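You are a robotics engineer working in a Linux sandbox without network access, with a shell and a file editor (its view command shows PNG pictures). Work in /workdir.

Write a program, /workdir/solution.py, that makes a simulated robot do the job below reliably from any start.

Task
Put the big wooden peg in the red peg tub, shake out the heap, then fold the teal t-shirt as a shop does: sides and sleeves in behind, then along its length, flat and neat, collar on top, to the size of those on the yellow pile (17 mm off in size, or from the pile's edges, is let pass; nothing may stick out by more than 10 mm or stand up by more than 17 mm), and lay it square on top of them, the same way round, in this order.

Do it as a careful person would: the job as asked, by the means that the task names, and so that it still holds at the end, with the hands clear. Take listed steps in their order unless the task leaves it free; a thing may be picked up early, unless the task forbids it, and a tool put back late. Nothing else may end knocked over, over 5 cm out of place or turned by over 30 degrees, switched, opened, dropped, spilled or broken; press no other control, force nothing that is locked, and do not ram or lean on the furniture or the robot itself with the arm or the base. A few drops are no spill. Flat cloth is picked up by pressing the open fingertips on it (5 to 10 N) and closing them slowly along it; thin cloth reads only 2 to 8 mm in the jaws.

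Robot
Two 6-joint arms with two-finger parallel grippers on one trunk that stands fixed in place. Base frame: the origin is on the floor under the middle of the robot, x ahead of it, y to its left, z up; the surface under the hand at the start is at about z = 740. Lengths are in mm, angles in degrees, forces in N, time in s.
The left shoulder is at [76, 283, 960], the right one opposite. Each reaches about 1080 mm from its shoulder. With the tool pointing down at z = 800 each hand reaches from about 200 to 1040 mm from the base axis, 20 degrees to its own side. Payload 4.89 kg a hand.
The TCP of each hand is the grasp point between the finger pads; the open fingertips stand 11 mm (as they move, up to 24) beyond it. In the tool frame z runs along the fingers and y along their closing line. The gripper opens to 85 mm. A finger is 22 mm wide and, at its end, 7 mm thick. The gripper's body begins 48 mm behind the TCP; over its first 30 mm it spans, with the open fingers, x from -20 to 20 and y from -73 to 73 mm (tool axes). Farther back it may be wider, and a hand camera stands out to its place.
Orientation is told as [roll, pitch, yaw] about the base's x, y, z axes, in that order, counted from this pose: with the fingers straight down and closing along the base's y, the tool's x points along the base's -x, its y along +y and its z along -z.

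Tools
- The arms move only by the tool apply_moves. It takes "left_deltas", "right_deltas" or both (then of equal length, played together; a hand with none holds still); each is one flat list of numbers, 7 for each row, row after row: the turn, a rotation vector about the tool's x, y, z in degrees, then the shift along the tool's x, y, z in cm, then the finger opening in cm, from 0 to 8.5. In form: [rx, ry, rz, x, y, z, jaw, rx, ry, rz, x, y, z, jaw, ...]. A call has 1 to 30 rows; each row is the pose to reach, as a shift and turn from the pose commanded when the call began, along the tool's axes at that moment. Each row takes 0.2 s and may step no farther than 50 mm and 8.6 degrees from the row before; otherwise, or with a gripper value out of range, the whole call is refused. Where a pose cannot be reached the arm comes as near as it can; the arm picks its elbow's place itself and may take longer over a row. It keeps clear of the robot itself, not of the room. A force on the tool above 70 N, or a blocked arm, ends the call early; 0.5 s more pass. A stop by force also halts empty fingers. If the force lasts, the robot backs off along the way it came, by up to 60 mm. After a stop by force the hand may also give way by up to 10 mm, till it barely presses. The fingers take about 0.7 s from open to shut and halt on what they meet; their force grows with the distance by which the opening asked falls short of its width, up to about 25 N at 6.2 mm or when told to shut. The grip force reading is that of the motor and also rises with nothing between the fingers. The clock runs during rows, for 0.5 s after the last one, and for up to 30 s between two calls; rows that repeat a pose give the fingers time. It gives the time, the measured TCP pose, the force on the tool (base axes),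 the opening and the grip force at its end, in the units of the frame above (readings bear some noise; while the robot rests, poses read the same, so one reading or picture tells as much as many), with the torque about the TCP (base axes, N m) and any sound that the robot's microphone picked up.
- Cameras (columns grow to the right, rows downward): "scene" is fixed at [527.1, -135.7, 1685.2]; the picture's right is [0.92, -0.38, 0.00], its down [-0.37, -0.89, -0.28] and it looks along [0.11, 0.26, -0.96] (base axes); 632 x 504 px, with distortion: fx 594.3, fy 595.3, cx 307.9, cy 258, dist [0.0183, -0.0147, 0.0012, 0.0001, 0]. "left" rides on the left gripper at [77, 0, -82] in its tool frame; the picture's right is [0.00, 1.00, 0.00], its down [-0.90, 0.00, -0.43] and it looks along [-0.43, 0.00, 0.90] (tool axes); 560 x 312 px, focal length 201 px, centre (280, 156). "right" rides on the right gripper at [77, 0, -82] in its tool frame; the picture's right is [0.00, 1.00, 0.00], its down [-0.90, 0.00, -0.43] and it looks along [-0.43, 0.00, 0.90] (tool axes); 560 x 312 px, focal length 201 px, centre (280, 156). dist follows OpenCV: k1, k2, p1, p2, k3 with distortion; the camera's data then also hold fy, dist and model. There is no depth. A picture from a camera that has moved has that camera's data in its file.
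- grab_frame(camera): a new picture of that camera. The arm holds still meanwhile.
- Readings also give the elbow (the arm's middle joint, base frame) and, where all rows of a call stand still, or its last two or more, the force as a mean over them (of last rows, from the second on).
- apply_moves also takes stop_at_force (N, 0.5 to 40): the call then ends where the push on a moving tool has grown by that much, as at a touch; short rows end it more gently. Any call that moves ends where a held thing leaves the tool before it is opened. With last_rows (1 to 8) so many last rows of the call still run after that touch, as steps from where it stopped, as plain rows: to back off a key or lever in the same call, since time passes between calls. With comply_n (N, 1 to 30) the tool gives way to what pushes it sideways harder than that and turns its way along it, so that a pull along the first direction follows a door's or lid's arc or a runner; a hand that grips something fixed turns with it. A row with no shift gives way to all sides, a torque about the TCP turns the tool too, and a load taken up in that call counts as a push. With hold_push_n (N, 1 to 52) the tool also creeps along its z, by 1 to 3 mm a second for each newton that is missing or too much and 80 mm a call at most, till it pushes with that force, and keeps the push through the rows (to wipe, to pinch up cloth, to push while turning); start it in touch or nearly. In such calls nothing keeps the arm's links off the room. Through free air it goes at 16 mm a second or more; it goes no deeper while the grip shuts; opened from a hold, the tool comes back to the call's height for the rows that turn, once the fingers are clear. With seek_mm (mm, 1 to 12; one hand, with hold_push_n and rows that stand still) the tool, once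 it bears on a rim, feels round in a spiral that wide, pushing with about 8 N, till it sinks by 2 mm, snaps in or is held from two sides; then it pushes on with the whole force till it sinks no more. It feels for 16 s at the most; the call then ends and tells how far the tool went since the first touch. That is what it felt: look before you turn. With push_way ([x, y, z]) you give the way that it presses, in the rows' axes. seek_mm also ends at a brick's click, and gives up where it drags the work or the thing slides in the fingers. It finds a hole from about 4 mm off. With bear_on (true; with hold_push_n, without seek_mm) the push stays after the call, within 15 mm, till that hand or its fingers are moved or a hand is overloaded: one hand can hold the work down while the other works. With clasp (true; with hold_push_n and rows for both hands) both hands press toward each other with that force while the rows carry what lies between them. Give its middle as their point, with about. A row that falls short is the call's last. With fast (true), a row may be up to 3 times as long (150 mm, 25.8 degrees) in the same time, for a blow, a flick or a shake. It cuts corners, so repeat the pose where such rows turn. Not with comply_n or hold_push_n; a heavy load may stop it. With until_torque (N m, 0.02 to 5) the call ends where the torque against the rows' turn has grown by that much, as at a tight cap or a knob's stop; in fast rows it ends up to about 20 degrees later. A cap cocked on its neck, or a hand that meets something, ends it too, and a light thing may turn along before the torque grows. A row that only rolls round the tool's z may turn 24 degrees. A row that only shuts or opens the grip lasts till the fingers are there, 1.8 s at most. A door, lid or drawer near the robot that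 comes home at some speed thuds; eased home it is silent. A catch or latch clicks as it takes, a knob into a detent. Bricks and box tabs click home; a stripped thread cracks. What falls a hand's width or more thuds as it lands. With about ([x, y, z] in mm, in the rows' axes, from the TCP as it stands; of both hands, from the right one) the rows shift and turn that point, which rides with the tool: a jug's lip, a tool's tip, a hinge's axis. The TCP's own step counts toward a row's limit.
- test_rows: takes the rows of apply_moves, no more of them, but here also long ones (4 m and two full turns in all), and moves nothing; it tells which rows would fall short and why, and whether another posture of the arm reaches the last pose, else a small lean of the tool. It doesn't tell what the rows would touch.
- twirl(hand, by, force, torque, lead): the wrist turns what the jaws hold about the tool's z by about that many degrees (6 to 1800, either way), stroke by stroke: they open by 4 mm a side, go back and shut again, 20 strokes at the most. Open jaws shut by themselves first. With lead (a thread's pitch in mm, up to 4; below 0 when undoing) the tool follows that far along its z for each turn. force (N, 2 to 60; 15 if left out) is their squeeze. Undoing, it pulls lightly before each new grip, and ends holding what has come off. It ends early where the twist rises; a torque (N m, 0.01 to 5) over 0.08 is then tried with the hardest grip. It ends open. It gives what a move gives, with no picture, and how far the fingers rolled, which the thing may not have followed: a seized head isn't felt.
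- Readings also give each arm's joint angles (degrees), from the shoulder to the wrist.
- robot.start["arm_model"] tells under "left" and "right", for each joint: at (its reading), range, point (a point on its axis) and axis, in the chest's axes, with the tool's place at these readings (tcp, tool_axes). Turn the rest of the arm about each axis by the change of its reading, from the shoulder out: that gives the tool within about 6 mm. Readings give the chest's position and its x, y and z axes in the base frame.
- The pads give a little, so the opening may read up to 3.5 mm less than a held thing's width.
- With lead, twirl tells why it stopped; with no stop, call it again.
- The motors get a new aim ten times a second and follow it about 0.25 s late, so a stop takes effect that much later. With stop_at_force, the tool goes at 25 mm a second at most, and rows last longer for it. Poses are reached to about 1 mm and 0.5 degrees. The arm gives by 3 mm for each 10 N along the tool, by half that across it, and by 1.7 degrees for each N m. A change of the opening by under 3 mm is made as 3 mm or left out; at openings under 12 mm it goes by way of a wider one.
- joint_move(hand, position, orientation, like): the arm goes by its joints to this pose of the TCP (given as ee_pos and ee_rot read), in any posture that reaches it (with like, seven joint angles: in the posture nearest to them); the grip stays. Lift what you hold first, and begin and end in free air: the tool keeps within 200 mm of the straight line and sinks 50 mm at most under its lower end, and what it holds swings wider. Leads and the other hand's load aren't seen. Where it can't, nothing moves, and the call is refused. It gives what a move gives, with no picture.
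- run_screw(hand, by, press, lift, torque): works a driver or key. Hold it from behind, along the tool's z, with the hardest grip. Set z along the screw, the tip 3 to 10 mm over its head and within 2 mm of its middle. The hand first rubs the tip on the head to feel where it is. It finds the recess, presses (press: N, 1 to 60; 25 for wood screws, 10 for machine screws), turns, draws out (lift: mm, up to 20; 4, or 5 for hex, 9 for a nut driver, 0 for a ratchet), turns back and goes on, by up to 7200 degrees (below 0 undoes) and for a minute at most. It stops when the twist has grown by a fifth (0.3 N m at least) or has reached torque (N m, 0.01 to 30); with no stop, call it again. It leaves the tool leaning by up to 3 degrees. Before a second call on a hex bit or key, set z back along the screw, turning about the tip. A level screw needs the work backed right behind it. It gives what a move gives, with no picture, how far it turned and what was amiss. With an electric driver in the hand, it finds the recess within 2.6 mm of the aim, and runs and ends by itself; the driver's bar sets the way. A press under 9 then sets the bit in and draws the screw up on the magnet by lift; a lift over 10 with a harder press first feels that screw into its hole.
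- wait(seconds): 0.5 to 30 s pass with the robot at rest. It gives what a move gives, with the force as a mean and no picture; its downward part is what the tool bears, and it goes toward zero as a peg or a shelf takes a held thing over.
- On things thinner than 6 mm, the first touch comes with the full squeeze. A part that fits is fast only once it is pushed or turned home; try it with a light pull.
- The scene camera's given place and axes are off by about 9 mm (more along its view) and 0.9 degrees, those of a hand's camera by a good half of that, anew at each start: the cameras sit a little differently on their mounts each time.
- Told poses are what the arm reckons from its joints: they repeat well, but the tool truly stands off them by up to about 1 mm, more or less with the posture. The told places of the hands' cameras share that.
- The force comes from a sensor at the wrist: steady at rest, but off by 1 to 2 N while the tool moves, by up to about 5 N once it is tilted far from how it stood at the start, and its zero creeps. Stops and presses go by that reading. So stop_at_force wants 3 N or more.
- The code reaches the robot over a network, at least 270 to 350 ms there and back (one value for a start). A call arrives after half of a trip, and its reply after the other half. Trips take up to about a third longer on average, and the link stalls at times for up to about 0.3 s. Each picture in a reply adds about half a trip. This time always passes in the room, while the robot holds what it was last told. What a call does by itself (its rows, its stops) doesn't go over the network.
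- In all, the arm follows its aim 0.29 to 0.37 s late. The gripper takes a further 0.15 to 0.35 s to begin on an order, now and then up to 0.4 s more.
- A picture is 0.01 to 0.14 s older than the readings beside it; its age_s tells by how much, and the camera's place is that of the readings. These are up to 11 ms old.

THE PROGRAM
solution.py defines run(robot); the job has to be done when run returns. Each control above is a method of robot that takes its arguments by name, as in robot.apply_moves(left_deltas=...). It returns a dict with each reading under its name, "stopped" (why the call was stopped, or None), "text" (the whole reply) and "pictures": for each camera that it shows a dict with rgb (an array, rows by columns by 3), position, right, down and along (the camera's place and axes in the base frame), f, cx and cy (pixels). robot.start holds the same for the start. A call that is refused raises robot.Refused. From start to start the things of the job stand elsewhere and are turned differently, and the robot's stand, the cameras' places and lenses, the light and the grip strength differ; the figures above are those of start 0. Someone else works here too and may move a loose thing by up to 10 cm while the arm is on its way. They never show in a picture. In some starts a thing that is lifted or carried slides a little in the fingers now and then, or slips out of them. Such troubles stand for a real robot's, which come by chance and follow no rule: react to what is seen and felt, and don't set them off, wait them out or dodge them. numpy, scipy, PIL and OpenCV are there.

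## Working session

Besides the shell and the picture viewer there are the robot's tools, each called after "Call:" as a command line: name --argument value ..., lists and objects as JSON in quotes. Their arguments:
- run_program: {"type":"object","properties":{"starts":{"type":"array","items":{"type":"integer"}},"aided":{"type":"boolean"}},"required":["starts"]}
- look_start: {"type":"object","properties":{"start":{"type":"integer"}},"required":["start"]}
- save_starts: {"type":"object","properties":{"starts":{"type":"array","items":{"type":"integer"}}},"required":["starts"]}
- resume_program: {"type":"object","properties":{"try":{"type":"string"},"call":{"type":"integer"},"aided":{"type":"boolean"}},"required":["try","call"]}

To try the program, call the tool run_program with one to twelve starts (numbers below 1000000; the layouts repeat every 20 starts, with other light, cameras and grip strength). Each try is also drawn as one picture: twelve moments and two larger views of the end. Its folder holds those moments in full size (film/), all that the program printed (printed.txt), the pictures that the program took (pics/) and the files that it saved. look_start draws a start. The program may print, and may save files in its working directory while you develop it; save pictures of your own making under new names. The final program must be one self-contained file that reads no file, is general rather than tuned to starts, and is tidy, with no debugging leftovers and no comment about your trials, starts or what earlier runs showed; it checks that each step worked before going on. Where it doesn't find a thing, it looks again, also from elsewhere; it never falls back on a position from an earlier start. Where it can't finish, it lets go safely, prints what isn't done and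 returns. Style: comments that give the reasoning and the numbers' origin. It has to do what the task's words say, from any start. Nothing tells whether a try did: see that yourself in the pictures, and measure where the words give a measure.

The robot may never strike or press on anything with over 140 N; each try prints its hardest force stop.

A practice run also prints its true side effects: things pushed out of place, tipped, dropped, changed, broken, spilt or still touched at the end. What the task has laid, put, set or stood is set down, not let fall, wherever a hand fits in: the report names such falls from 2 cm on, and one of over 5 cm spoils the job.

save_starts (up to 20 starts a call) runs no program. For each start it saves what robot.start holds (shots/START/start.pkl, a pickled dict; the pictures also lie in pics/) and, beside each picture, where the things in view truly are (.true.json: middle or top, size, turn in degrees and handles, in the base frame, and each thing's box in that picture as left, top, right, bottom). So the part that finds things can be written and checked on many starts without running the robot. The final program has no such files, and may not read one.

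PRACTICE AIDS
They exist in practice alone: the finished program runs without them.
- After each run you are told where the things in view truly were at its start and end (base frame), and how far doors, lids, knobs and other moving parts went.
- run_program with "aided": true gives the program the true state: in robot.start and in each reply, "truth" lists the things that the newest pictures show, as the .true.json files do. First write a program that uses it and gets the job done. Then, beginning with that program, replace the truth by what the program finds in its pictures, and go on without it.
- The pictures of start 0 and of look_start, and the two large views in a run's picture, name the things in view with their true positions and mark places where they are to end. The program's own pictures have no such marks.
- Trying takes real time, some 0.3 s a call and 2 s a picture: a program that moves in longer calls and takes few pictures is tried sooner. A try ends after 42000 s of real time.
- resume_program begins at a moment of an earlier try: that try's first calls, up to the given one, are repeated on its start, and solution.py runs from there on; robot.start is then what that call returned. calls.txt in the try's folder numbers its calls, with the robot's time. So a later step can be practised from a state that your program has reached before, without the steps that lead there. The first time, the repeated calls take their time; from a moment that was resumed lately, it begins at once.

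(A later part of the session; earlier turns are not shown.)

```bash
cd /workdir; sed -n 1,420p dev/job.py
```

```text
# ---------------------------------------------------------------- the job

@dataclass(frozen=True)
class Grip:
    """Where cloth is pinched: the inner finger stays at spot, the outer one comes in from outward."""
    spot: np.ndarray
    outward: np.ndarray
    jaw: float
    near: float                              # the yaw to keep near to
    turn: float = 0.0                        # how far the hand will turn with the cloth
    step: float = 0.0                        # how much higher the inner finger rests than the outer one
    most: float = 135.0                      # the largest yaw, either way
    level: float = 0.0                       # of what the cloth lies on, over the table


@dataclass(frozen=True)
class Span:
    """Both hands holding one edge of the cloth; facing is square to it, with the left hand on the left."""
    middle: np.ndarray
    facing: float
    half: float
    yaw: dict                                # of each hand, counted from facing

    @classmethod
    def of(cls, poses, facing=0.0):
        across = (poses["left"].tip - poses["right"].tip)[:2]
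        facing += wrap(bearing(across) - 90 - facing)
        return cls((poses["left"].tip + poses["right"].tip)[:2] / 2, facing, np.linalg.norm(across) / 2,
                   {hand: pose.yaw - facing for hand, pose in poses.items()})

    def poses(self, middle, z, facing=None):
        facing = self.facing if facing is None else facing
        places = {hand: middle + left_of(heading(facing)) * SIDE[hand] * self.half for hand in HANDS}
        return keep_apart({hand: Pose(at(place, z), limited_yaw(hand, place, facing + self.yaw[hand]), jaw=0.0)
                           for hand, place in places.items()})


def inner_tip(pose, outward):
    """Where the inner finger ends; shut on cloth, the fingers stay some 4 mm apart."""
    return pose.tip - pose.axes[:, 1] * math.copysign(max(pose.jaw, 4) / 2, pose.axes[:2, 1] @ outward)


def closing(pose, outward, jaw, tilt=None):
    """A pinching pose shut to that opening, and tilted that far outward, with its inner finger in the same place."""
    lean = pose.lean if tilt is None else pose.lean - outward * (tilt + pose.lean @ outward)
    shut = pose.but(jaw=min(jaw, pose.jaw), lean=lean)
    return shut.shifted(*(inner_tip(pose, outward) - inner_tip(shut, outward)))


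def arc(starts, ends):
    """Legs that take pinched cloth over to the end poses.

    An arc 0.7 as high as a half circle leaves the flap slack, so that the rest is not dragged.
    """
    ways = {hand: np.linalg.norm((end.tip - starts[hand].tip)[:2]) for hand, end in ends.items()}
    return [{hand: starts[hand].toward(end, t).but(
        tip=starts[hand].toward(end, (1 - math.cos(math.pi * t)) / 2).tip + vec(0, 0, 0.35 * ways[hand] * math.sin(math.pi * t)),
        jaw=0.0) for hand, end in ends.items()} for t in np.linspace(0, 1, 1 + max(7, round(max(ways.values()) / 20)))[1:]]


# Poses of the left hand (x, y, height over the table, yaw, lean); the right hand mirrors them.
# The first four turn the cameras widely, which their calibration needs.
SURVEY = [(600, 330, 300, 80, (0, -10)), (560, 260, 360, 0, (-10, 0)),
          (620, 200, 210, -45, (-15, 10)), (620, 200, 320, -90, (0, 0))]
OTHER_VIEWS = [(560, 160, 380, 0, (-10, 0)), (520, 420, 300, 0, (-10, 0)), (760, 260, 380, 0, (5, 0))]
CLOTH_IN_JAWS = 0.4                          # cloth reads 1 to 8 mm, empty jaws 0


class Job:
    def __init__(self, robot):
        self.robot, self.arms = robot, Arms(robot)
        self.mount = {hand: np.zeros(6) for hand in HANDS}
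        self.table = 740.0                   # as told; felt before it matters
        self.edge = self.tub = self.pile = self.peg = self.heap = self.bench = None

    # ------------------------------------------------------------ looking and feeling

    def picture(self, hand):
        data = self.robot.grab_frame(camera=hand)["pictures"][hand]
        keep(self, hand, data)  # DEV
        return Picture.of(data, self.arms.gap(hand)).corrected(self.mount[hand])

    def overview(self, x, y, height, yaw, lean):
        self.arms.travel({hand: Pose(vec(x, SIDE[hand] * y, self.table + height), SIDE[hand] * yaw,
                                     vec(lean[0], SIDE[hand] * lean[1])) for hand in HANDS})
        return [self.picture(hand) for hand in HANDS]

    def search(self, name, find, pictures=()):
        """What find makes of the pictures, or else of new ones from elsewhere."""
        for view in (None, *OTHER_VIEWS):
            found = find(self.overview(*view) if view else pictures) if view or pictures else None
            if found is not None:
                return found
        raise Failed(f"the {name} is nowhere to be seen")

    def whole_table(self, height, step=3.0):
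        return Grid(self.edge.place(300, 0), (290, 720), self.table + height, step, self.edge.axis)

    def aside(self, hand, spot):
        """Where a hand waits while the other one works at spot."""
        y = SIDE[hand] * max(SIDE[hand] * spot[1] + 400, 150)
        return Pose(vec(520, y, self.table + 230), float(np.clip(self.arms.pose[hand].yaw, -90, 90)))

    def look_down(self, hand, spot, height, yaw):
        """A picture from straight above spot. Leaning back by 12 degrees puts the fingers out of its way."""
        pose = Pose(np.zeros(3), yaw, -12 * heading(yaw))
        pose = pose.but(tip=at(spot, self.table + height) - pose.axes @ (CAMERA_ON_TOOL - vec(0, 0, TIP)))
        self.arms.travel({hand: pose, OTHER[hand]: self.aside(OTHER[hand], spot)})
        return [self.picture(hand)]

    def feel_height(self, hand, spot, above):
        """The height of the surface at spot, felt with shut fingers from a height that is surely above it."""
        pose = Pose(at(spot, above), self.arms.pose[hand].yaw, jaw=0.0)
        self.arms.travel({hand: pose.shifted(0, 0, 50), OTHER[hand]: self.aside(OTHER[hand], spot)}, {hand: pose})
        self.arms.move({hand: pose.shifted(0, 0, -75)}, step=5, stop_at_force=4)
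        touched, height = self.arms.reply["stopped"], self.arms.pose[hand].tip[2]
        self.arms.move({hand: pose.shifted(0, 0, 50)})
        if not touched:
            raise Failed("nothing is felt where a surface was seen")
        return height

    def survey(self):
        """Calibrates the hand cameras, finds all things and feels the table's and the pile's height."""
        shots = [(hand, Picture.of(self.robot.start["pictures"][hand], self.arms.gap(hand))) for hand in HANDS]
        for view in SURVEY:
            shots += zip(HANDS, self.overview(*view))
        self.mount = calibrate(shots, self.table)
        pictures = [picture.corrected(self.mount[hand]) for hand, picture in shots]
        self.edge = find_front_edge(pictures, self.table)
        self.tub = self.search("tub", self.tub_in, pictures)
        self.pile = self.search("yellow pile", self.pile_in, pictures)
        self.peg = self.search("peg", self.peg_in, pictures)
        self.heap = self.search("teal shirt", self.shirt_in, pictures)
        spots = np.array([at(self.edge.place(u, v), 0) for u in range(50, 201, 25) for v in range(0, 351, 25)])
        room = np.min([box.distance(spots) for box in (self.tub, self.pile, self.peg, self.heap)], axis=0)
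        # The lower of two places counts, in case that something lies at one.
        first = spots[np.argmax(room)]
        second = spots[np.argmax(np.minimum(room, np.linalg.norm(spots - first, axis=1) / 2))]
        self.table = min([self.feel_height("left", spot, self.table + 35) for spot in (first, second)])
        # Folded cloth has hollows, so the higher of two places counts.
        self.pile = replace(self.pile, top=max(self.feel_height("right", self.pile.place(u, u), self.table + 80) for u in (-35, 35)))
        self.measure_pile()
        log("survey", self.table, self.edge, self.tub, self.pile, self.peg)  # DEV

    def tub_in(self, pictures):
        return find_box(pictures, self.whole_table(30), is_red, 4000)

    def pile_in(self, pictures):
        return find_box(pictures, self.whole_table(40), is_yellow, 15000)

    def shirt_in(self, pictures):
        return find_box(pictures, self.whole_table(20), is_teal, 8000)

    def peg_in(self, pictures, near=None):
        grid = self.whole_table(PEG_HEIGHT, 2.0) if near is None else Grid(near, (170, 170), self.table + PEG_HEIGHT, 1.5)
        score, peg = find_peg(pictures, grid, self.board)
        return peg if score > 0.46 else None          # a peg scores 0.53 to 0.76, anything else under 0.39

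    def measure_pile(self):
        """Looks closely at the top shirt of the pile; its outline is widest 10 mm under its top."""
        top = self.pile.top
        for _ in range(3):
            pictures = self.look_down("right", self.pile.centre, 360, wrist_yaw(bearing(self.pile.axis) + 90, 90))
            seen = find_box(pictures, Grid(self.pile.centre, (280, 280), top - 10, 1.0), is_yellow, 15000)
            seen = seen or self.search("yellow pile", self.pile_in)
            centred = np.linalg.norm(seen.centre - self.pile.centre) < 20
            self.pile = replace(seen, top=top)
            if centred:
                self.pile = collar_end(pictures, self.pile)
                return
        raise Failed("the yellow pile cannot be made out")

    # ------------------------------------------------------------ the peg

    def look_at_tub(self, hand):
        """Measures the tub's rim, 40 mm high; tells whether something wooden lies in it."""
        for _ in range(3):
            yaw = wrist_yaw(bearing(self.tub.axis), self.arms.pose[hand].yaw)
            pictures = self.look_down(hand, self.tub.centre, 270, yaw)
            seen = find_box(pictures, Grid(self.tub.centre, (220, 220), self.table + 38, 1.0), is_red, 4000)
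            seen = seen or self.search("tub", self.tub_in)
            centred = np.linalg.norm(seen.centre - self.tub.centre) < 20
            self.tub = replace(seen, top=self.table + 40)
            if centred:
                inside = Grid(seen.centre, (seen.length / 2 - 8, seen.width / 2 - 8), self.table + 25, 1.0, seen.axis)
                wood = largest_patch(is_wood(top_view(pictures, inside)[0])).sum()
                log("in tub", wood, self.tub)  # DEV
                return wood > PEG_LENGTH * PEG_WIDTH / 3
        raise Failed("the tub cannot be made out")

    def take_peg(self, hand):
        """Grips the peg across its middle; tells whether the hand has it."""
        yaw = wrist_yaw(bearing(self.peg.axis), self.arms.pose[hand].yaw)
        peg = self.peg_in(self.look_down(hand, self.peg.centre, 240, yaw), self.peg.centre)
        self.peg = peg or self.search("peg", self.peg_in)
        if peg is None:
            return False
        # A last look from just above, for the peg may have been moved while the hand came.
        grip = Pose(at(peg.centre, self.table + 2), wrist_yaw(bearing(peg.axis), yaw), jaw=50.0)
        self.arms.move({hand: grip.shifted(0, 0, 55)})
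        again = self.peg_in([self.picture(hand)], peg.centre)
        if again is None or np.linalg.norm(again.centre - peg.centre) > 8 or abs(again.axis @ peg.axis) < 0.98:
            self.peg = again or peg
            self.arms.move({hand: grip.shifted(0, 0, 130)})
            return False
        self.arms.move({hand: grip.shifted(0, 0, PEG_HEIGHT + 6)})
        self.arms.move({hand: grip}, step=6, stop_at_force=5)
        if self.arms.pose[hand].tip[2] < self.table + 7:
            self.arms.move({hand: grip.but(jaw=0.0)})
            if abs(self.arms.gap(hand) - PEG_WIDTH) < 6:
                return True
        self.arms.move({hand: grip.shifted(0, 0, 10)}, {hand: grip.shifted(0, 0, 130)})
        return False

    def set_peg_down(self, hand):
        """Carries the peg low over the rim and lowers it till it bears on the tub's floor."""
        for _ in range(3):
            yaw = wrist_yaw(bearing(self.tub.axis), self.arms.pose[hand].yaw)
            here, over = self.arms.pose[hand], Pose(at(self.tub.centre, self.tub.top + 22), yaw, jaw=0.0)
            self.arms.move({hand: here.but(tip=at(here.tip, over.tip[2]))}, {hand: over})
            if self.arms.gap(hand) < 6:
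                break
            self.arms.move({hand: over.but(tip=at(over.tip, self.table))}, step=6, stop_at_force=4)
            if self.arms.pose[hand].tip[2] < self.table + 25:
                break
            # Stopped on the rim: the tub is no longer where it was seen.
            self.arms.move({hand: over.shifted(*(55 * heading(yaw)), 70).but(lean=-12 * heading(yaw))})
            seen = find_box([self.picture(hand)], Grid(self.tub.centre, (220, 220), self.table + 38, 1.0), is_red, 4000)
            self.tub = replace(seen or self.tub, top=self.tub.top)
        else:
            raise Failed("the peg does not go into the tub")
        opened = self.arms.pose[hand].but(jaw=PEG_WIDTH + 12)
        self.arms.move({hand: opened})
        self.arms.move({hand: opened.but(tip=at(opened.tip, self.table + 130))})

    def peg_to_tub(self):
        hand = "left" if self.tub.centre[1] + self.peg.centre[1] > 0 else "right"
        self.look_at_tub(hand)
        for _ in range(7):
            if any(self.take_peg(hand) for _ in range(3)):
                self.set_peg_down(hand)
                if self.look_at_tub(hand):
                    return
        raise Failed("the peg is not in the tub")

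    # ------------------------------------------------------------ handling cloth

    @property
    def tabletop(self):
        """Of the table's edges, only the near one comes into play."""
        return Box(self.edge.place(500, 0), self.edge.axis, 1000, 2000, self.table)

    @property
    def board(self):
        """The board under the pile; it shows by up to 30 mm all round and is 10 mm thick."""
        return replace(self.pile.grown(30), top=self.table + 10)

    def note_obstacles(self):
        """From now on the hands keep out of these boxes; the margins cover the gaps between the hands' points."""
        self.arms.obstacles = [replace(self.tub.grown(7), top=self.tub.top + 3), self.pile.grown(7), self.board, self.tabletop]

    def choose_bench(self):
        """The frame in which the shirt is to lie, collar near: with room round its sleeves, and in reach."""
        outline = ((20, 140), (60, 200), (108, 235), (170, 195), (230, 165), (300, 165), (370, 165), (435, 165))
        spots = np.array([(u, share * v) for u, v in outline for share in np.linspace(-1, 1, 7)])
        best = (-np.inf, None)
        for u, v in product(range(16, 200, 10), range(-300, 301, 5)):
            bench = Box(self.edge.place(u, v), self.edge.axis)
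            points = np.c_[bench.place(spots[:, :1], spots[:, 1:]), np.full(len(spots), self.table + 5)]
            tub, pile, board = (box.distance(points).min() for box in (self.tub, self.pile, self.board))
            # Arms reach the hem well up to x = 890 and have room at the collar from x = 430 on.
            score = (min(tub - 15, pile - 21, board, 55) - 0.5 * max(bench.centre[0] + SHIRT_LENGTH - 890, 0)
                     - 0.1 * max(430 - bench.centre[0], 0) - 0.03 * abs(bench.centre[1]))
            best = max(best, (score, bench), key=lambda entry: entry[0])
        self.bench = best[1]
        log("bench", self.bench, best[0])  # DEV

    def look_at_shirt(self, spot, height=400, thick=6):
        """The shirt's outline, seen by both hands from its two sides. Thick is how high its edges are."""
        for attempt in range(4):
            spot = vec(np.clip(spot[0], 470, 780), np.clip(spot[1], -300, 300))
            self.arms.travel({hand: Pose(at(spot + vec(0, SIDE[hand] * 125), self.table + height - 106), -SIDE[hand] * 90)
                              for hand in HANDS})
            cloth = Cloth([self.picture(hand) for hand in HANDS], Grid(spot, (400, 340), self.table + thick / 2, 1.5), self.tabletop)
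            show(self, cloth)  # DEV
            if cloth.area and cloth.whole:
                return cloth
            spot = cloth.middle if cloth.area else self.search("teal shirt", self.shirt_in).centre
            height = min(height + 70, 520)
        raise Failed("the shirt cannot be seen whole")

    def is_clear(self, hand, pose):
        """Whether the arm can take a pose and rise from it, with only the fingertips near the table."""
        return bool(hand_points(pose, 10)[:, 2].min() > self.table + 10 and self.arms.is_free(pose)
                    and arm_links(hand, pose) and arm_links(hand, pose.shifted(0, 0, 40)))

    def grip_poses(self, hand, grip, turns):
        """Poses for a grip as (cost, pose, outward), cheapest first.

        Both fingertips must bear on the cloth, so the hand leans only square to its closing line.
        A finger beyond the table's edge would hook under it.
        """
        options = []
        for turn, lean in product(turns, range(-44, 45, 4)):
            outward = heading(bearing(grip.outward) + turn)
            pose = Pose(at(grip.spot + outward * grip.jaw / 2, self.table + grip.level + 2 + 11 * math.sin(math.radians(abs(lean)))),
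                        wrist_yaw(bearing(outward) - 90, grip.near, grip.turn, grip.most),
                        left_of(outward) * lean - outward * math.degrees(grip.step / (grip.jaw + 7)), grip.jaw)
            if self.tabletop.grown(-14).holds(grip.spot + outward * grip.jaw) and self.is_clear(hand, pose):
                options.append((abs(lean) + 1.5 * abs(turn), pose, outward))
        return sorted(options, key=lambda option: option[0])

    def plan_pinch(self, grips, turns=(0, 10, -10, 20, -20, 30, -30, 45, -45)):
        """The cheapest poses for the grips that keep the arms apart, as hand -> (pose, outward); or None."""
        choices = sorted(product(*(self.grip_poses(hand, grip, turns) for hand, grip in grips.items())),
                         key=lambda choice: sum(option[0] ** 2 for option in choice))
        for choice in choices[:3000]:
            plan = {hand: option[1:] for hand, option in zip(grips, choice)}
            if len(plan) == 1 or all(
                    arm_clearance({hand: closing(*plan[hand], jaw) for hand in HANDS}) > ARM_GAP for jaw in (85.0, 0.0)):
                return plan
        return None

    def come_down(self, poses):
        """Lowers the hands to just over these poses, gently in case that something is in the way; tells whether they got there."""
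        self.arms.move({hand: pose.shifted(0, 0, 7) for hand, pose in poses.items()}, step=10, stop_at_force=10)
        return all(np.linalg.norm(self.arms.pose[hand].tip - pose.tip) < 17 for hand, pose in poses.items())

    def pinch(self, plan, above=70, clear_of=None, least=CLOTH_IN_JAWS):
        """Presses the open fingers on the cloth with 7 N and shuts them along it; tells whether all hands hold it.

        If only one hand pinches, the other waits clear of the place where it will go.
        """
        if plan is None:
            raise Mishap("the hands cannot get at the cloth")
        poses = {hand: pose for hand, (pose, _) in plan.items()}
        idle = {hand: self.aside(hand, clear_of) for hand in HANDS if hand not in plan}
        # Where one arm passes over the other, it has to come down later.
        hovers = [{hand: within_reach(hand, pose.shifted(0, 0, above + extra)) for (hand, pose), extra in zip(poses.items(), extras)}
                  for extras in ((0, 0), (50, -25), (-25, 50))]
        hover = max(hovers, key=lambda hover: min(arm_clearance({**idle, **hover}), ARM_GAP))
        self.arms.travel({**idle, **hover})
        if self.come_down(poses):
            rows = {}
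            for hand, (pose, outward) in plan.items():
                jaws = [pose.jaw] * 2 + list(np.arange(pose.jaw - 8, 11, -8)) + [0.0] * 2
                rows[hand] = [closing(pose, outward, jaw) for jaw in jaws]
            self.arms.play(rows, hold_push_n=7)
            say(self, "pinched")  # DEV
            if all(least < self.arms.gap(hand) < 16 for hand in plan):
                return True
        self.let_go(plan, vec(0, 0))
        return False

    def carry(self, *legs, **options):
        """Moves with cloth in the hands, and checks that it stays there."""
        self.arms.move(*legs, **options)
        say(self, "carried")  # DEV
        for hand, goal in legs[-1].items():
            if self.arms.gap(hand) < CLOTH_IN_JAWS:
                raise Mishap("the cloth slipped out of a hand")
            if not options.get("stop_at_force") and np.linalg.norm(self.arms.pose[hand].tip - goal.tip) > 35:
                raise Mishap("an arm was held up")

    def let_go(self, hands, wipe, jaw=30.0, rise=3.0):
        """Opens the fingers a little, strokes the end that they held flat along wipe, and lifts them."""
        opened = {hand: self.arms.pose[hand].but(jaw=jaw) for hand in hands}
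        self.arms.move(opened)
        legs = [{hand: pose.shifted(*(share * wipe), height) for hand, pose in opened.items()}
                for share, height in ((1, rise), (1.3, 45), (1.3, 90))]
        self.arms.move(*(path_apart(legs, opened) if len(opened) == 2 else legs), step=23)

    def stretch(self, facing, most, step):
        """Draws the hands apart till the edge between them is taut, and eases it again."""
        span, poses = Span.of(self.arms.pose, facing), dict(self.arms.pose)
        across = left_of(heading(span.facing))
        self.carry({hand: pose.shifted(*(across * SIDE[hand] * max(most / 2 - span.half, 1)), 0) for hand, pose in poses.items()},
                   step=step, stop_at_force=4)
        span = Span.of(self.arms.pose, facing)
        log("taut at", round(2 * span.half))  # DEV
        return replace(span, half=span.half - step)

    def shake(self, span, middle, low, high):
        """Shakes the hanging shirt twice, up and down; each turning point is given twice, as fast rows cut corners."""
        down, up = (span.poses(middle, self.table + height) for height in (low, high))
        self.carry(down, up, up, down, down, up, up, down, down, step=140, turn=24, fast=True)

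    def put_down(self, hanging=False):
        """Lays whatever cloth the hands still hold on the table, and frees them.

        Cloth that hangs, also over the table's edge, is first drawn wholly onto the table.
        """
        holding = [hand for hand in HANDS if self.arms.pose[hand].jaw == 0 and self.arms.gap(hand) > CLOTH_IN_JAWS]
        height = max((self.arms.pose[hand].tip[2] for hand in holding), default=0)
        if holding and (hanging or height > self.table + 110):
            for u, z in ((80, max(height, self.table + 200)), (400, self.table + 20)):
                spot = self.bench.place(u, 0)
                if len(holding) == 2:
                    self.arms.move(Span.of(self.arms.pose).poses(spot, z, 0.0))
                else:
                    hand, = holding
                    self.arms.travel({hand: Pose(at(spot, z), self.arms.pose[hand].yaw, jaw=0.0),
                                      OTHER[hand]: self.aside(OTHER[hand], spot)})
        low = [hand for hand in HANDS if self.arms.pose[hand].tip[2] < self.table + 140]
        if low:
            self.let_go(low, vec(0, 0))

    # ------------------------------------------------------------ shaking out

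    def corner_grip(self, hand, corner, turn):
        """On the pile, both fingers keep well inside its edges, so that they pinch nothing but the teal shirt."""
        place, outward, _ = corner
        grip = Grip(place - 21 * outward, outward, 34, -SIDE[hand] * 45, turn)
        if not self.pile.grown(10).holds(grip.spot):
            return grip
        return replace(grip, spot=self.pile.place(*np.clip(self.pile.local(place), (-62, -54), (62, 54))),
                       level=self.pile.top - self.table + 3)
```

```bash
cd /workdir; sed -n 420,852p dev/job.py
```

```text
    def plan_corners(self, pairs, facing, skip):
        """A pinch at the first pair of corners that the hands can get at and turn to facing, or at a later one."""
        plans = []
        for pair in pairs[:20]:
            left, right = sorted(pair, key=lambda corner: -corner[0] @ heading(70))
            turn = wrap(facing + 90 - bearing(left[0] - right[0]))
            plan = self.plan_pinch({hand: self.corner_grip(hand, corner, turn) for hand, corner in zip(HANDS, (left, right))},
                                   turns=(0, 20, -20, 45, -45))
            plans += [plan] if plan else []
            if len(plans) > skip:
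                break
        return plans[-1] if plans else None

    def plan_hem(self, hem, face_up):
        """A pinch at both ends of the hem, if the wrists can turn the shirt's face away from the robot from there."""
        facing = bearing(hem.axis if face_up else -hem.axis)
        across = left_of(heading(facing))
        grips = {hand: Grip(hem.centre + across * SIDE[hand] * (hem.width / 2 - 15) + 20 * hem.axis, -hem.axis, 32,
                            facing - SIDE[hand] * 90, -facing) for hand in HANDS}
        return self.plan_pinch(grips) if abs(facing) < 125 else None

    def spread_crosswise(self):
        """Shakes the shirt by what the hands hold, the sleeves if all went well, and lays it out from right to left.

        That bares the hem. Lying crosswise, it then needs just a quarter turn, whichever face is up.
        """
        span = Span.of(self.arms.pose, -45.0)
        # The hem, 330 mm under the sleeves, is to land wholly on the table and within 1000 mm of the left shoulder.
        x = max(self.edge.centre[0] + 170, 640)
        landing = vec(x, max(self.bench.centre[1] - 160, SHOULDER[1] - math.sqrt(1000 ** 2 - (x + SLEEVE_SPAN / 2 - SHOULDER[0]) ** 2)))
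        aloft = vec(630, landing[1])
        self.carry({hand: pose.shifted(0, 0, 130) for hand, pose in self.arms.pose.items()},
                   *[span.poses(span.middle + share * (aloft - span.middle), self.table + 180 + 200 * share,
                                span.facing + share * (-90 - span.facing)) for share in (0.33, 0.67, 1.0)])
        span = self.stretch(-90.0, SLEEVE_SPAN + 30, 5.0)
        self.shake(span, aloft, 370, 480)
        self.carry(*[span.poses(landing + vec(0, y), self.table + height)
                     for y, height in ((0, 360), (0, 310), (90, 213), (190, 117), (240, 68), (290, 20))])
        self.let_go(HANDS, vec(0, 0), jaw=50.0)

    def spread_lengthwise(self, inward, trailing_end, brush=False):
        """Shakes the shirt by one end and draws it up over the table's edge, which smooths it.

        Inward is the way from the hands to the rest of it. The other end is left that far from the table's edge.
        With brush, it is first drawn down over that edge, which frees sleeves that lie on its back.
        """
        span = Span.of(self.arms.pose)
        span = replace(span, half=min(span.half, BODY_WIDTH / 2))
        square, middle = bearing(self.bench.axis), self.edge.local(self.bench.centre)[1]
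        place = lambda u: self.edge.place(u, middle)
        lifted = span.middle + 76 * inward
        try:
            self.carry(span.poses(lifted, self.table + 190),
                       *[span.poses(lifted + share * (place(200 if brush else 20) - lifted), self.table + 380 + 85 * share,
                                    span.facing + share * (square - span.facing)) for share in np.linspace(0, 1, 5)])
            span = self.stretch(square, BODY_WIDTH + 10, 2.5)
            if brush:
                self.carry(*[span.poses(place(u), self.table + height, square)
                             for u, height in ((200, 400), (90, 250), (-50, 190), (-50, 300), (10, 460))])
            self.shake(span, place(10), 460, 550)
            end = trailing_end + 402                 # the shirt's length less the pinch
            self.carry(*[span.poses(place(u), self.table + height, square)
                         for u, height in ((-60, 460), (-60, 140), (40, 60), (end - 60, 35), (end, 10))])
        except Mishap:
            self.put_down(hanging=True)
            raise
        self.let_go(HANDS, 35 * self.bench.axis, rise=0.0)

    def shake_out(self, spot, end):
        """Shakes the shirt till it lies flat and face down on the bench; gives its outline and frame.

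        The end that hung free lands spread out, so each shake bares true corners for the next one, until the
        hem lies open. Shaken by its hem, it lies flat. End is the way to the end to take first; None for a heap.
        """
        to_collar, by_hem, fruitless, missed = vec(0, 0), False, 0, 0
        for _ in range(ROUNDS):
            stage(self, "spread")  # DEV
            cloth = self.look_at_packet() if self.pile.holds(spot) else None
            cloth = cloth if cloth and cloth.area and cloth.whole else self.look_at_shirt(spot)
            hem = cloth.hem(to_collar)
            shirt = cloth.flat_shirt(hem) if hem and by_hem else None
            if shirt and shirt.axis @ self.bench.axis > 0.97 and np.linalg.norm(shirt.centre - self.bench.centre) < 70:
                return cloth, shirt
            log("hem", hem, "print", cloth.print_area, "counts", by_hem, fruitless, missed, end)  # DEV
            # A second shake by the hem would only keep what is folded in at its corners.
            hem_plan = self.plan_hem(hem, cloth.face_up) if hem and not by_hem and missed < 2 else None
            # Where taking the ends in turn leads nowhere, the longest span untwists the shirt as it does a heap.
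            heap = hem is None and (end is None or fruitless % 4 == 3)
            pairs = cloth.corner_pairs() if heap else cloth.end_pairs(hem.axis if hem else end)
            crosswise = heap or any(np.linalg.norm(a[0] - b[0]) > BODY_WIDTH + 15 for a, b in pairs[:1])
            try:
                if not self.pinch(hem_plan or self.plan_corners(pairs, -90 if crosswise else 0, missed), 70 if hem_plan else 110):
                    spot, missed = cloth.middle, missed + 1
                    continue
                if hem_plan:
                    self.spread_lengthwise(hem.axis, self.edge.local(self.bench.centre)[0], brush=not cloth.face_up)
                    to_collar, end = -self.bench.axis, -self.bench.axis
                elif crosswise:
                    self.spread_crosswise()
                    to_collar, end = vec(0, 1), vec(0, -1)
                else:
                    # 65 mm from the table's edge there is room to pinch the other end.
                    self.spread_lengthwise(unit(cloth.middle - Span.of(self.arms.pose).middle), 65)
                    to_collar, end = vec(0, 0), -self.bench.axis
                by_hem, fruitless = bool(hem_plan), 0 if hem else fruitless + 1
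            except Mishap as mishap:
                log("MISHAP", mishap)  # DEV
                self.put_down()
                to_collar, end, by_hem = vec(0, 0), -self.bench.axis, False
            spot, missed = self.bench.place(200, 0), 0
        raise Failed("the shirt does not come to lie flat")

    # ------------------------------------------------------------ folding

    def plan_fold(self, grips, goals, lean):
        """A pinch with both hands and the way over to the goals, as (cost, pinch, legs); the cost is infinite if there is none.

        The hands roll over with the cloth by lean, as far as the arms have room for that.
        """
        plan = self.plan_pinch(grips)
        if plan is None:
            return np.inf, None, None
        starts = {hand: closing(*plan[hand], 0.0) for hand in HANDS}
        legs = path_apart(arc(starts, {hand: pose.but(tip=goals[hand], lean=lean) for hand, pose in starts.items()}), starts)
        if min(map(arm_clearance, legs)) < ARM_GAP - 4 or not all(self.is_clear(*end) for end in legs[-1].items()):
            return np.inf, None, None
        cost = sum(pose.lean @ pose.lean + 3 * wrap(bearing(outward) - bearing(grips[hand].outward)) ** 2
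                   + np.sum((legs[-1][hand].lean - lean) ** 2) for hand, (pose, outward) in plan.items())
        return cost, plan, legs

    def side_spot(self, cloth, shirt, side, start, end, bite=24):
        """Where to pinch the outermost cloth between two values of u, as (u, distance from the middle line)."""
        v = cloth.edge(shirt, side, start, end)[1] - bite
        along = np.arange(start, end + 1, 2.0)
        return np.mean(along[cloth.covers(shirt.place(along[:, None], side * v))]), v

    def fold_side(self, cloth, shirt, side, half):
        """Folds a side in with both hands, at the sleeve and near the hem, so that it turns over in one piece.

        Where the arms have no room for that, they take the sleeve farther in and the side farther from the hem.
        """
        outward = side * left_of(shirt.axis)
        best = (np.inf, None, None)
        for extra, bite, u in ((0, 24, LOWER), (1500, 24, LOWER - 30), (2500, 50, LOWER), (4000, 50, LOWER - 30), (7000, 70, LOWER - 45)):
            for far in HANDS if best[0] > extra else ():
                spots = {far: self.side_spot(cloth, shirt, side, u - 10, u + 10),
                         OTHER[far]: self.side_spot(cloth, shirt, side, 45, 185, bite)}
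                cost, plan, legs = self.plan_fold(
                    {hand: Grip(shirt.place(u, side * v), outward, 36, 0.0) for hand, (u, v) in spots.items()},
                    {hand: at(shirt.place(u, side * (2 * half - v)), self.table + (16 if hand == far else 22))
                     for hand, (u, v) in spots.items()}, 30 * outward)
                best = min(best, (cost + extra, plan, legs), key=lambda entry: entry[0])
        _, plan, legs = best
        log("fold side", side, np.round(best[0]), round(half), plan and [(h[0], np.round(shirt.local(p.tip)), round(p.yaw), np.round(p.lean), np.round(legs[-1][h].lean)) for h, (p, _) in plan.items()])  # DEV
        if plan and self.pinch(plan):
            self.carry(*legs)
            self.let_go(HANDS, -14 * outward, jaw=26.0, rise=18.0)

    def fold_in(self, cloth, shirt, hand, start, end, half):
        """Folds the outermost cloth between two values of u in with one hand, about a line that far from the middle."""
        side = SIDE[hand]
        outward = side * left_of(shirt.axis)
        u, v = self.side_spot(cloth, shirt, side, start, end)
        plan = self.plan_pinch({hand: Grip(shirt.place(u, side * v), outward, 36, 0.0)},
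                               turns=(0, 15, -15, 30, -30, 50, -50, 80, -80))
        if self.pinch(plan, clear_of=shirt.centre):
            log("fold in", hand, round(u), round(v), round(2 * half - v))  # DEV
            goal = at(shirt.place(u, side * (2 * half - v)), self.table + (16 if u > 200 else 22))
            self.carry(*arc(self.arms.pose, {hand: self.arms.pose[hand].but(tip=goal, lean=30 * outward)}))
            self.let_go([hand], -14 * outward, jaw=26.0, rise=18.0)

    def look_again(self, shirt):
        """The partly folded shirt's outline, and its frame moved along with the collar."""
        cloth = self.look_at_shirt(shirt.place(215, 0), 380, 18)
        neck = cloth.neck(shirt)
        shirt = cloth.from_collar(shirt if neck is None or np.linalg.norm(neck - shirt.centre) > 15 else replace(shirt, centre=neck))
        profile(cloth, shirt)  # DEV
        return cloth, shirt

    def fold_sides(self, cloth, shirt):
        """Folds the sides and sleeves onto the back; gives the strip's outline and frame."""
        half = self.pile.width / 2 + 3               # the first fold comes out that much narrower
        stage(self, "sides")  # DEV
        for hand in ("right", "left"):
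            self.fold_side(cloth, shirt, SIDE[hand], half)
            cloth, shirt = self.look_again(shirt)
            for start, end in ((45, 185), (LOWER - 10, LOWER + 10)) * 2:
                if cloth.edge(shirt, SIDE[hand], start, end)[1] > half + 35:
                    self.fold_in(cloth, shirt, hand, start, end, half)
                    cloth, shirt = self.look_again(shirt)
            # The second side makes up for what the first one is off.
            folded = cloth.sides(shirt, range(50, 211, 20))[HANDS.index(hand)].mean()
            half = self.pile.width / 2 + np.clip(self.pile.width / 2 - 2 - folded, -10, 10)
        strip = cloth.centred(shirt, 50, 400)
        log("strip", round(strip.width), [round(cloth.edge(strip, side, 0, 500)[1]) for side in (1, -1)])  # DEV
        force_mishap(self, "strip")  # DEV
        # On the pile it comes out some 10 mm wider.
        if not -16 < strip.width - self.pile.width < 9 or np.abs(strip.local(cloth.points)[:, 1]).max() > strip.width / 2 + 15:
            raise Mishap("the sides do not stay folded")
        return cloth, strip

    def fold_across(self, cloth, strip):
        """Folds the hem onto the shoulders; gives the packet's outline and frame, and the u at which the hem now lies."""
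        stage(self, "across")  # DEV
        length = self.pile.length - CROSS_IN
        # Both layers of the body and of the flap read 2.7 mm or more; less will do only in the last attempt.
        for bite, least in ((26, 2.2), (34, 2.2), (34, 1.2)):
            left, right = cloth.sides(strip, [cloth.end(strip, 0) - 35])[:, 0]
            half = np.clip((left + right) / 2 - 24, 52, 70)
            vs = {hand: (left - right) / 2 + SIDE[hand] * half for hand in HANDS}
            # The fold's round takes up 20 mm of cloth.
            hem = {hand: 2 * length + 20 - cloth.end(strip, v) for hand, v in vs.items()}
            if self.pinch(self.plan_pinch({hand: Grip(strip.place(cloth.end(strip, v) - bite, v), strip.axis, bite + 12, -SIDE[hand] * 90)
                                           for hand, v in vs.items()}), least=least):
                break
            cloth = self.look_at_shirt(strip.place(215, 0), 380, 18)
        else:
            raise Mishap("the hem cannot be pinched")
        # The hem is laid slack, for the pinch at the shoulders takes up more of it than of the layers beneath.
        # A hand that had to lean for its reach loses part of that slack as it rights itself.
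        slack = {hand: HEM_SLACK + abs(pose.lean @ left_of(strip.axis)) / 8 for hand, pose in self.arms.pose.items()}
        ends = {hand: pose.but(tip=at(strip.place(hem[hand] + bite, SIDE[hand] * (half - slack[hand])), self.table + 31),
                               lean=45 * strip.axis) for hand, pose in self.arms.pose.items()}
        self.carry(*path_apart(arc(self.arms.pose, ends), self.arms.pose))
        self.let_go(HANDS, -22 * strip.axis, jaw=26.0, rise=14.0)
        cloth = self.look_at_shirt(strip.place(115, 0), 380, 24)
        profile(cloth, strip)  # DEV
        packet = cloth.from_collar(cloth.centred(strip, 50, length - 20))
        packet = replace(packet, length=cloth.end(packet, 0))
        log("packet", np.round(strip.local(packet.centre)), round(packet.length), round(packet.width))  # DEV
        force_mishap(self, "packet")  # DEV
        if abs(packet.length - length - 8) > 22:
            raise Mishap("the hem does not stay folded")
        return cloth, packet, np.mean(list(hem.values()))

    def plan_shoulders(self, grips):
        """Pinches for one hand after the other, the first leaning out of the second's way; as hand -> (pose, outward)."""
        options = {hand: [option for option in self.grip_poses(hand, grips[hand], (0, 10, -10, 20, -20, 30, -30))
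                          if self.is_clear(hand, closing(*option[1:], 0.0, ROOMY).but(yaw=option[1].yaw - 4 * SIDE[hand]))]
                   for hand in HANDS}
        choices = sorted(product(options["left"], options["right"]), key=lambda choice: sum(option[0] ** 2 for option in choice))
        for choice in choices:
            plan = {hand: option[1:] for hand, option in zip(HANDS, choice)}
            for first, second in (HANDS, HANDS[::-1]):
                if all(arm_clearance({first: closing(*plan[first], 0.0, ROOMY), second: pose}) > ARM_GAP - 4
                       for pose in (plan[second][0], plan[second][0].shifted(0, 0, 40), closing(*plan[second], 0.0, 20))):
                    return {first: plan[first], second: plan[second]}
        raise Mishap("the hands cannot get at the shoulders")

    def pinch_stack(self, hand, pose, outward):
        """Pinches all layers of the packet's edge.

        The inner finger holds the stack down. The hand tilts more and more as it shuts, so that the outer
        finger keeps just over the table and pushes the lowest layers up into the jaws as well.
        """
        self.arms.move({hand: pose.shifted(0, 0, 52)})
        if not self.come_down({hand: pose}):
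            return False
        self.arms.play({hand: [self.arms.pose[hand]] * 7}, hold_push_n=PUSH)
        pose, felt = self.arms.pose[hand], self.arms.measured(hand, pose)
        # The fingers swing on links: wide open they are 13 mm shorter than shut.
        height = inner_tip(felt, outward)[2] + 13 * ((pose.jaw - 12) / 73) ** 2 - self.table
        feel(self, hand, outward, "pressed %.1f" % height)  # DEV
        jaws = [*np.arange(pose.jaw, 11, -4), 8.0]
        poses = [pose]
        for jaw in jaws:
            tilt = math.degrees(math.asin(np.clip(height - CLEAR, 0, 12) / (jaw + 7)))
            poses.append(closing(pose, outward, jaw, min(tilt, TILT, 7 - poses[-1].lean @ outward)))
        poses = poses[1:]
        # The jaws begin two rows later than the arm, so they are told two rows earlier.
        rows = [pose.but(jaw=jaw) for pose, jaw in zip([poses[0]] * 3 + poses + poses[-1:], [jaws[0], *jaws[:-1]] + [0.0] * 4)]
        self.arms.play({hand: rows}, hold_push_n=PUSH)
        feel(self, hand, outward, "shut")  # DEV
        self.arms.move({hand: closing(self.arms.pose[hand], outward, 0.0, ROOMY).shifted(0, 0, 4)})
        feel(self, hand, outward, "leant", True)  # DEV
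        return self.arms.gap(hand) > 4.5          # all eight layers read 5.3 mm or more

    def lay_on_pile(self, cloth, packet, hem):
        """Takes the packet by its shoulders, turns it face up in the air and draws it onto the pile from the near edge.

        Held from its sides, all layers keep their lengths and the collar stays free.
        """
        stage(self, "pile")  # DEV
        hold = np.clip(hem, 40, 65) + HOLD
        log("hold", round(hold))  # DEV
        grips = {hand: Grip(packet.place(hold, SIDE[hand] * (edge - BITE)), heading(bearing(packet.axis) + SIDE[hand] * (180 - PHI)),
                            (BITE + 11 + 11 * math.cos(math.radians(PHI))) / math.sin(math.radians(PHI)), -SIDE[hand] * (90 + PHI), step=DIP, most=195)
                 for hand, edge in zip(HANDS, cloth.sides(packet, [hold])[:, 0])}
        plan = self.plan_shoulders(grips)
        log("shoulders", [(h[0], np.round(packet.local(p.tip)), round(p.yaw), np.round(p.lean)) for h, (p, _) in plan.items()])  # DEV
        self.arms.travel({hand: pose.shifted(*(outward * wait), 90).but(yaw=float(np.clip(pose.yaw, -most, most)))
                          for (hand, (pose, outward)), (wait, most) in zip(plan.items(), ((0, 180), (130, 140)))})
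        for hand, (pose, outward) in plan.items():
            if not self.pinch_stack(hand, pose, outward):
                self.let_go([hand], vec(0, 0), jaw=pose.jaw)
                if not self.pinch_stack(hand, pose.shifted(*(6 * outward), 0), outward):
                    raise Mishap("the shoulders cannot be pinched")
        pile, held = self.pile, dict(self.arms.pose)
        hang = packet.length - hold + 10

        def poses(frame, u, z, roll, wider=0.0):
            """Both hands at u in a frame, with the packet turned over by that share of half a turn."""
            result = {}
            for hand, pose in held.items():
                slant = -SIDE[hand] * (pose.yaw - bearing(packet.axis)) - 90
                way = heading(bearing(frame.axis) - SIDE[hand] * (slant + roll * (180 - 2 * slant)))
                result[hand] = Pose(at(frame.place(u, packet.local(pose.tip)[1] + wider * SIDE[hand]), z),
                                    bearing(frame.axis) - SIDE[hand] * (90 + slant * (1 - 2 * roll)), (ROOMY + (LEAN - ROOMY) * math.sin(math.pi * roll) + 4 * roll) * way, 0.0)
            return result

        end = packet.length / 2 - hold + 2
        near = end - hang - DRAG
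        self.carry(*path_apart([poses(packet, hold + 30, self.table + 70, 0.15),
                                poses(packet, hold + 95, self.table + hang - 20, 0.4),
                                poses(packet, hold + 115, pile.top + hang + 25, 0.5)], held), step=28)
        half = Span.of(held).half
        wider = self.stretch(bearing(packet.axis), 2 * half + 50, 2.0).half - half
        log("wider %.1f" % wider)  # DEV
        peek(self, "hang")  # DEV
        if wider < 19:
            wider = self.stretch(bearing(packet.axis), 2 * half + 46, 2.0).half - half
            log("wider %.1f" % wider)  # DEV
            peek(self, "hang")  # DEV
        self.carry(*path_apart([poses(pile, near, pile.top + hang + 25, 0.5, wider)], self.arms.pose), step=28)
        self.carry(*path_apart([poses(pile, near, pile.top + hang - 5, 0.5, wider),
                                poses(pile, near + 0.45 * hang, pile.top + 0.62 * hang, (PAGE + 0.5) / 2, wider),
                                poses(pile, end - DRAG - 15, pile.top + 45, PAGE, wider),
                                poses(pile, end, pile.top + 25, PAGE, wider)], self.arms.pose), step=20)
        peek(self, "page")  # DEV
        self.carry(*path_apart([poses(pile, end, pile.top + 20, 1.0, wider)], self.arms.pose), step=20)
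        peek(self, "laid")  # DEV
        opened = {hand: pose.but(jaw=30.0) for hand, pose in self.arms.pose.items()}
        self.arms.move(opened)
        self.arms.move(*[{hand: pose.shifted(*(out * SIDE[hand] * left_of(pile.axis)), up) for hand, pose in opened.items()}
                         for out, up in ((45, 0), (60, 40), (60, 110))], step=20)

    def look_at_packet(self):
        """The packet on the pile, each corner seen from nearly straight above."""
        pile = self.pile
        yaw = wrist_yaw(bearing(pile.axis) + 90, 90)
        pictures = [self.look_down("right", pile.place(u, v), pile.top - self.table + 320, yaw)[0]
                    for u, v in ((-90, -60), (90, -60), (90, 60), (-90, 60))]
        return Cloth(pictures, Grid(pile.centre, (200, 180), pile.top + 14, 1.0, pile.axis), self.tabletop)

    def smooth(self, own):
        """Draws both shoulders a little apart and forward, which takes up the slack of a hump behind the collar.

        The strokes are short and opposed, or they would drag the whole packet along.
        """
        def poses(stroke, height):
            return {hand: Pose(at(own.place(own.length / 2 - 38 + FORWARD * stroke, SIDE[hand] * (54 + stroke)), self.pile.top + height),
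                               bearing(own.axis) - SIDE[hand] * 90, -25 * SIDE[hand] * left_of(own.axis), 0.0) for hand in HANDS}

        low = keep_apart(poses(0, 7))
        self.arms.travel(keep_apart(poses(0, 90), low))
        if self.come_down(low):
            self.arms.play({hand: [pose] * 6 for hand, pose in self.arms.pose.items()}, hold_push_n=4)
            say(self, "touched")  # DEV
            self.arms.move({hand: pose.shifted(*(poses(STROKE, 7)[hand].tip - low[hand].tip)) for hand, pose in self.arms.pose.items()},
                           step=2.5, hold_push_n=4)
            say(self, "stroked"); log("smoothed")  # DEV
        self.arms.move({hand: pose.shifted(0, 0, 90) for hand, pose in self.arms.pose.items()}, step=20)

    def check_on_pile(self):
        """Measures the packet against the task's limits, and smooths it if it has a hump behind the collar."""
        pile = self.pile
        for strokes_left in (2, 1, 0):
            stage(self, "first")  # DEV
            cloth = self.look_at_packet()
            verdict(self, cloth, "FIRST")  # DEV
            if not (cloth.area and cloth.whole and cloth.face_up):
                raise Mishap("the shirt does not lie face up on the pile")
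            own = cloth.boxed(cloth.centred(pile, -90, 60))
            height, hump = cloth.standing_up(pile.top)
            size = vec(pile.length + 10, pile.width + 5)         # the yellow shirts' rounded rims lie outside the outline seen
            placed = pile.local(cloth.points)
            straight = [*cloth.sides(own, range(-90, 61, 10)), [cloth.end(replace(own, axis=-own.axis), v) for v in range(-70, 71, 10)]]
            faults = {"is off in size": (np.abs(vec(own.length, own.width) - size).max(), 17),
                      "is off the pile's edges": (np.abs([placed.max(axis=0) - size / 2, placed.min(axis=0) + size / 2]).max(), 17),
                      "sticks out": (max(np.max(edge) - np.median(edge) for edge in straight), 10),
                      "stands up": (height + 2, 17)}        # the pictures round a peak off by 2 mm
            log("VERDICT", vec(own.length, own.width), placed.max(axis=0), placed.min(axis=0), "turn %.1f" % wrap(bearing(own.axis) - bearing(pile.axis)), "hump %d %d" % tuple(own.local(hump)), [round(float(f[0]), 1) for f in faults.values()])  # DEV
            u, v = own.local(hump)
            if not (strokes_left and height > HUMP and u > -20 and abs(v) < 60):
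                break
            self.smooth(own)
        force_mishap(self, "pile")  # DEV
        for fault, (amount, limit) in faults.items():
            if amount > limit:
                raise Mishap(f"the folded shirt {fault} by {amount:.0f} mm")

    def fold_and_stack(self):
        self.choose_bench()
        self.note_obstacles()
        spot, end = self.heap.centre, None
        for _ in range(FOLDINGS):
            try:
                cloth, shirt = self.shake_out(spot, end)
                cloth, shirt = self.fold_sides(cloth, shirt)
                packet = self.fold_across(cloth, shirt)
                self.measure_pile()
                self.note_obstacles()
                self.lay_on_pile(*packet)
                self.check_on_pile()
                return
            except (Mishap, self.robot.Refused) as mishap:
                log("MISHAP", mishap)  # DEV
                trouble = mishap
                self.put_down()
                # A packet falls open when taken by its collar end, a strip when taken by its hem.
                seen = self.search("teal shirt", self.shirt_in)
                spot = seen.centre
                end = self.pile.axis if self.pile.holds(spot) else self.bench.axis * (1 if seen.length > 350 else -1)
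        raise Failed(str(trouble))

    def withdraw(self):
        self.put_down()
        self.arms.travel({hand: Pose(vec(480, SIDE[hand] * 330, self.table + 320), self.arms.pose[hand].yaw) for hand in HANDS})


def run(robot):
    job = Job(robot)
    begin(job)  # DEV
    undone = ["put the peg in the tub", "fold the shirt and lay it on the pile"]
    try:
        job.survey()
        for step in (job.peg_to_tub, job.fold_and_stack):
            step()
            undone.pop(0)
    except (Failed, robot.Refused) as trouble:
        print(f"Not done: {'; '.join(undone)} ({trouble}).")
    job.withdraw()
```

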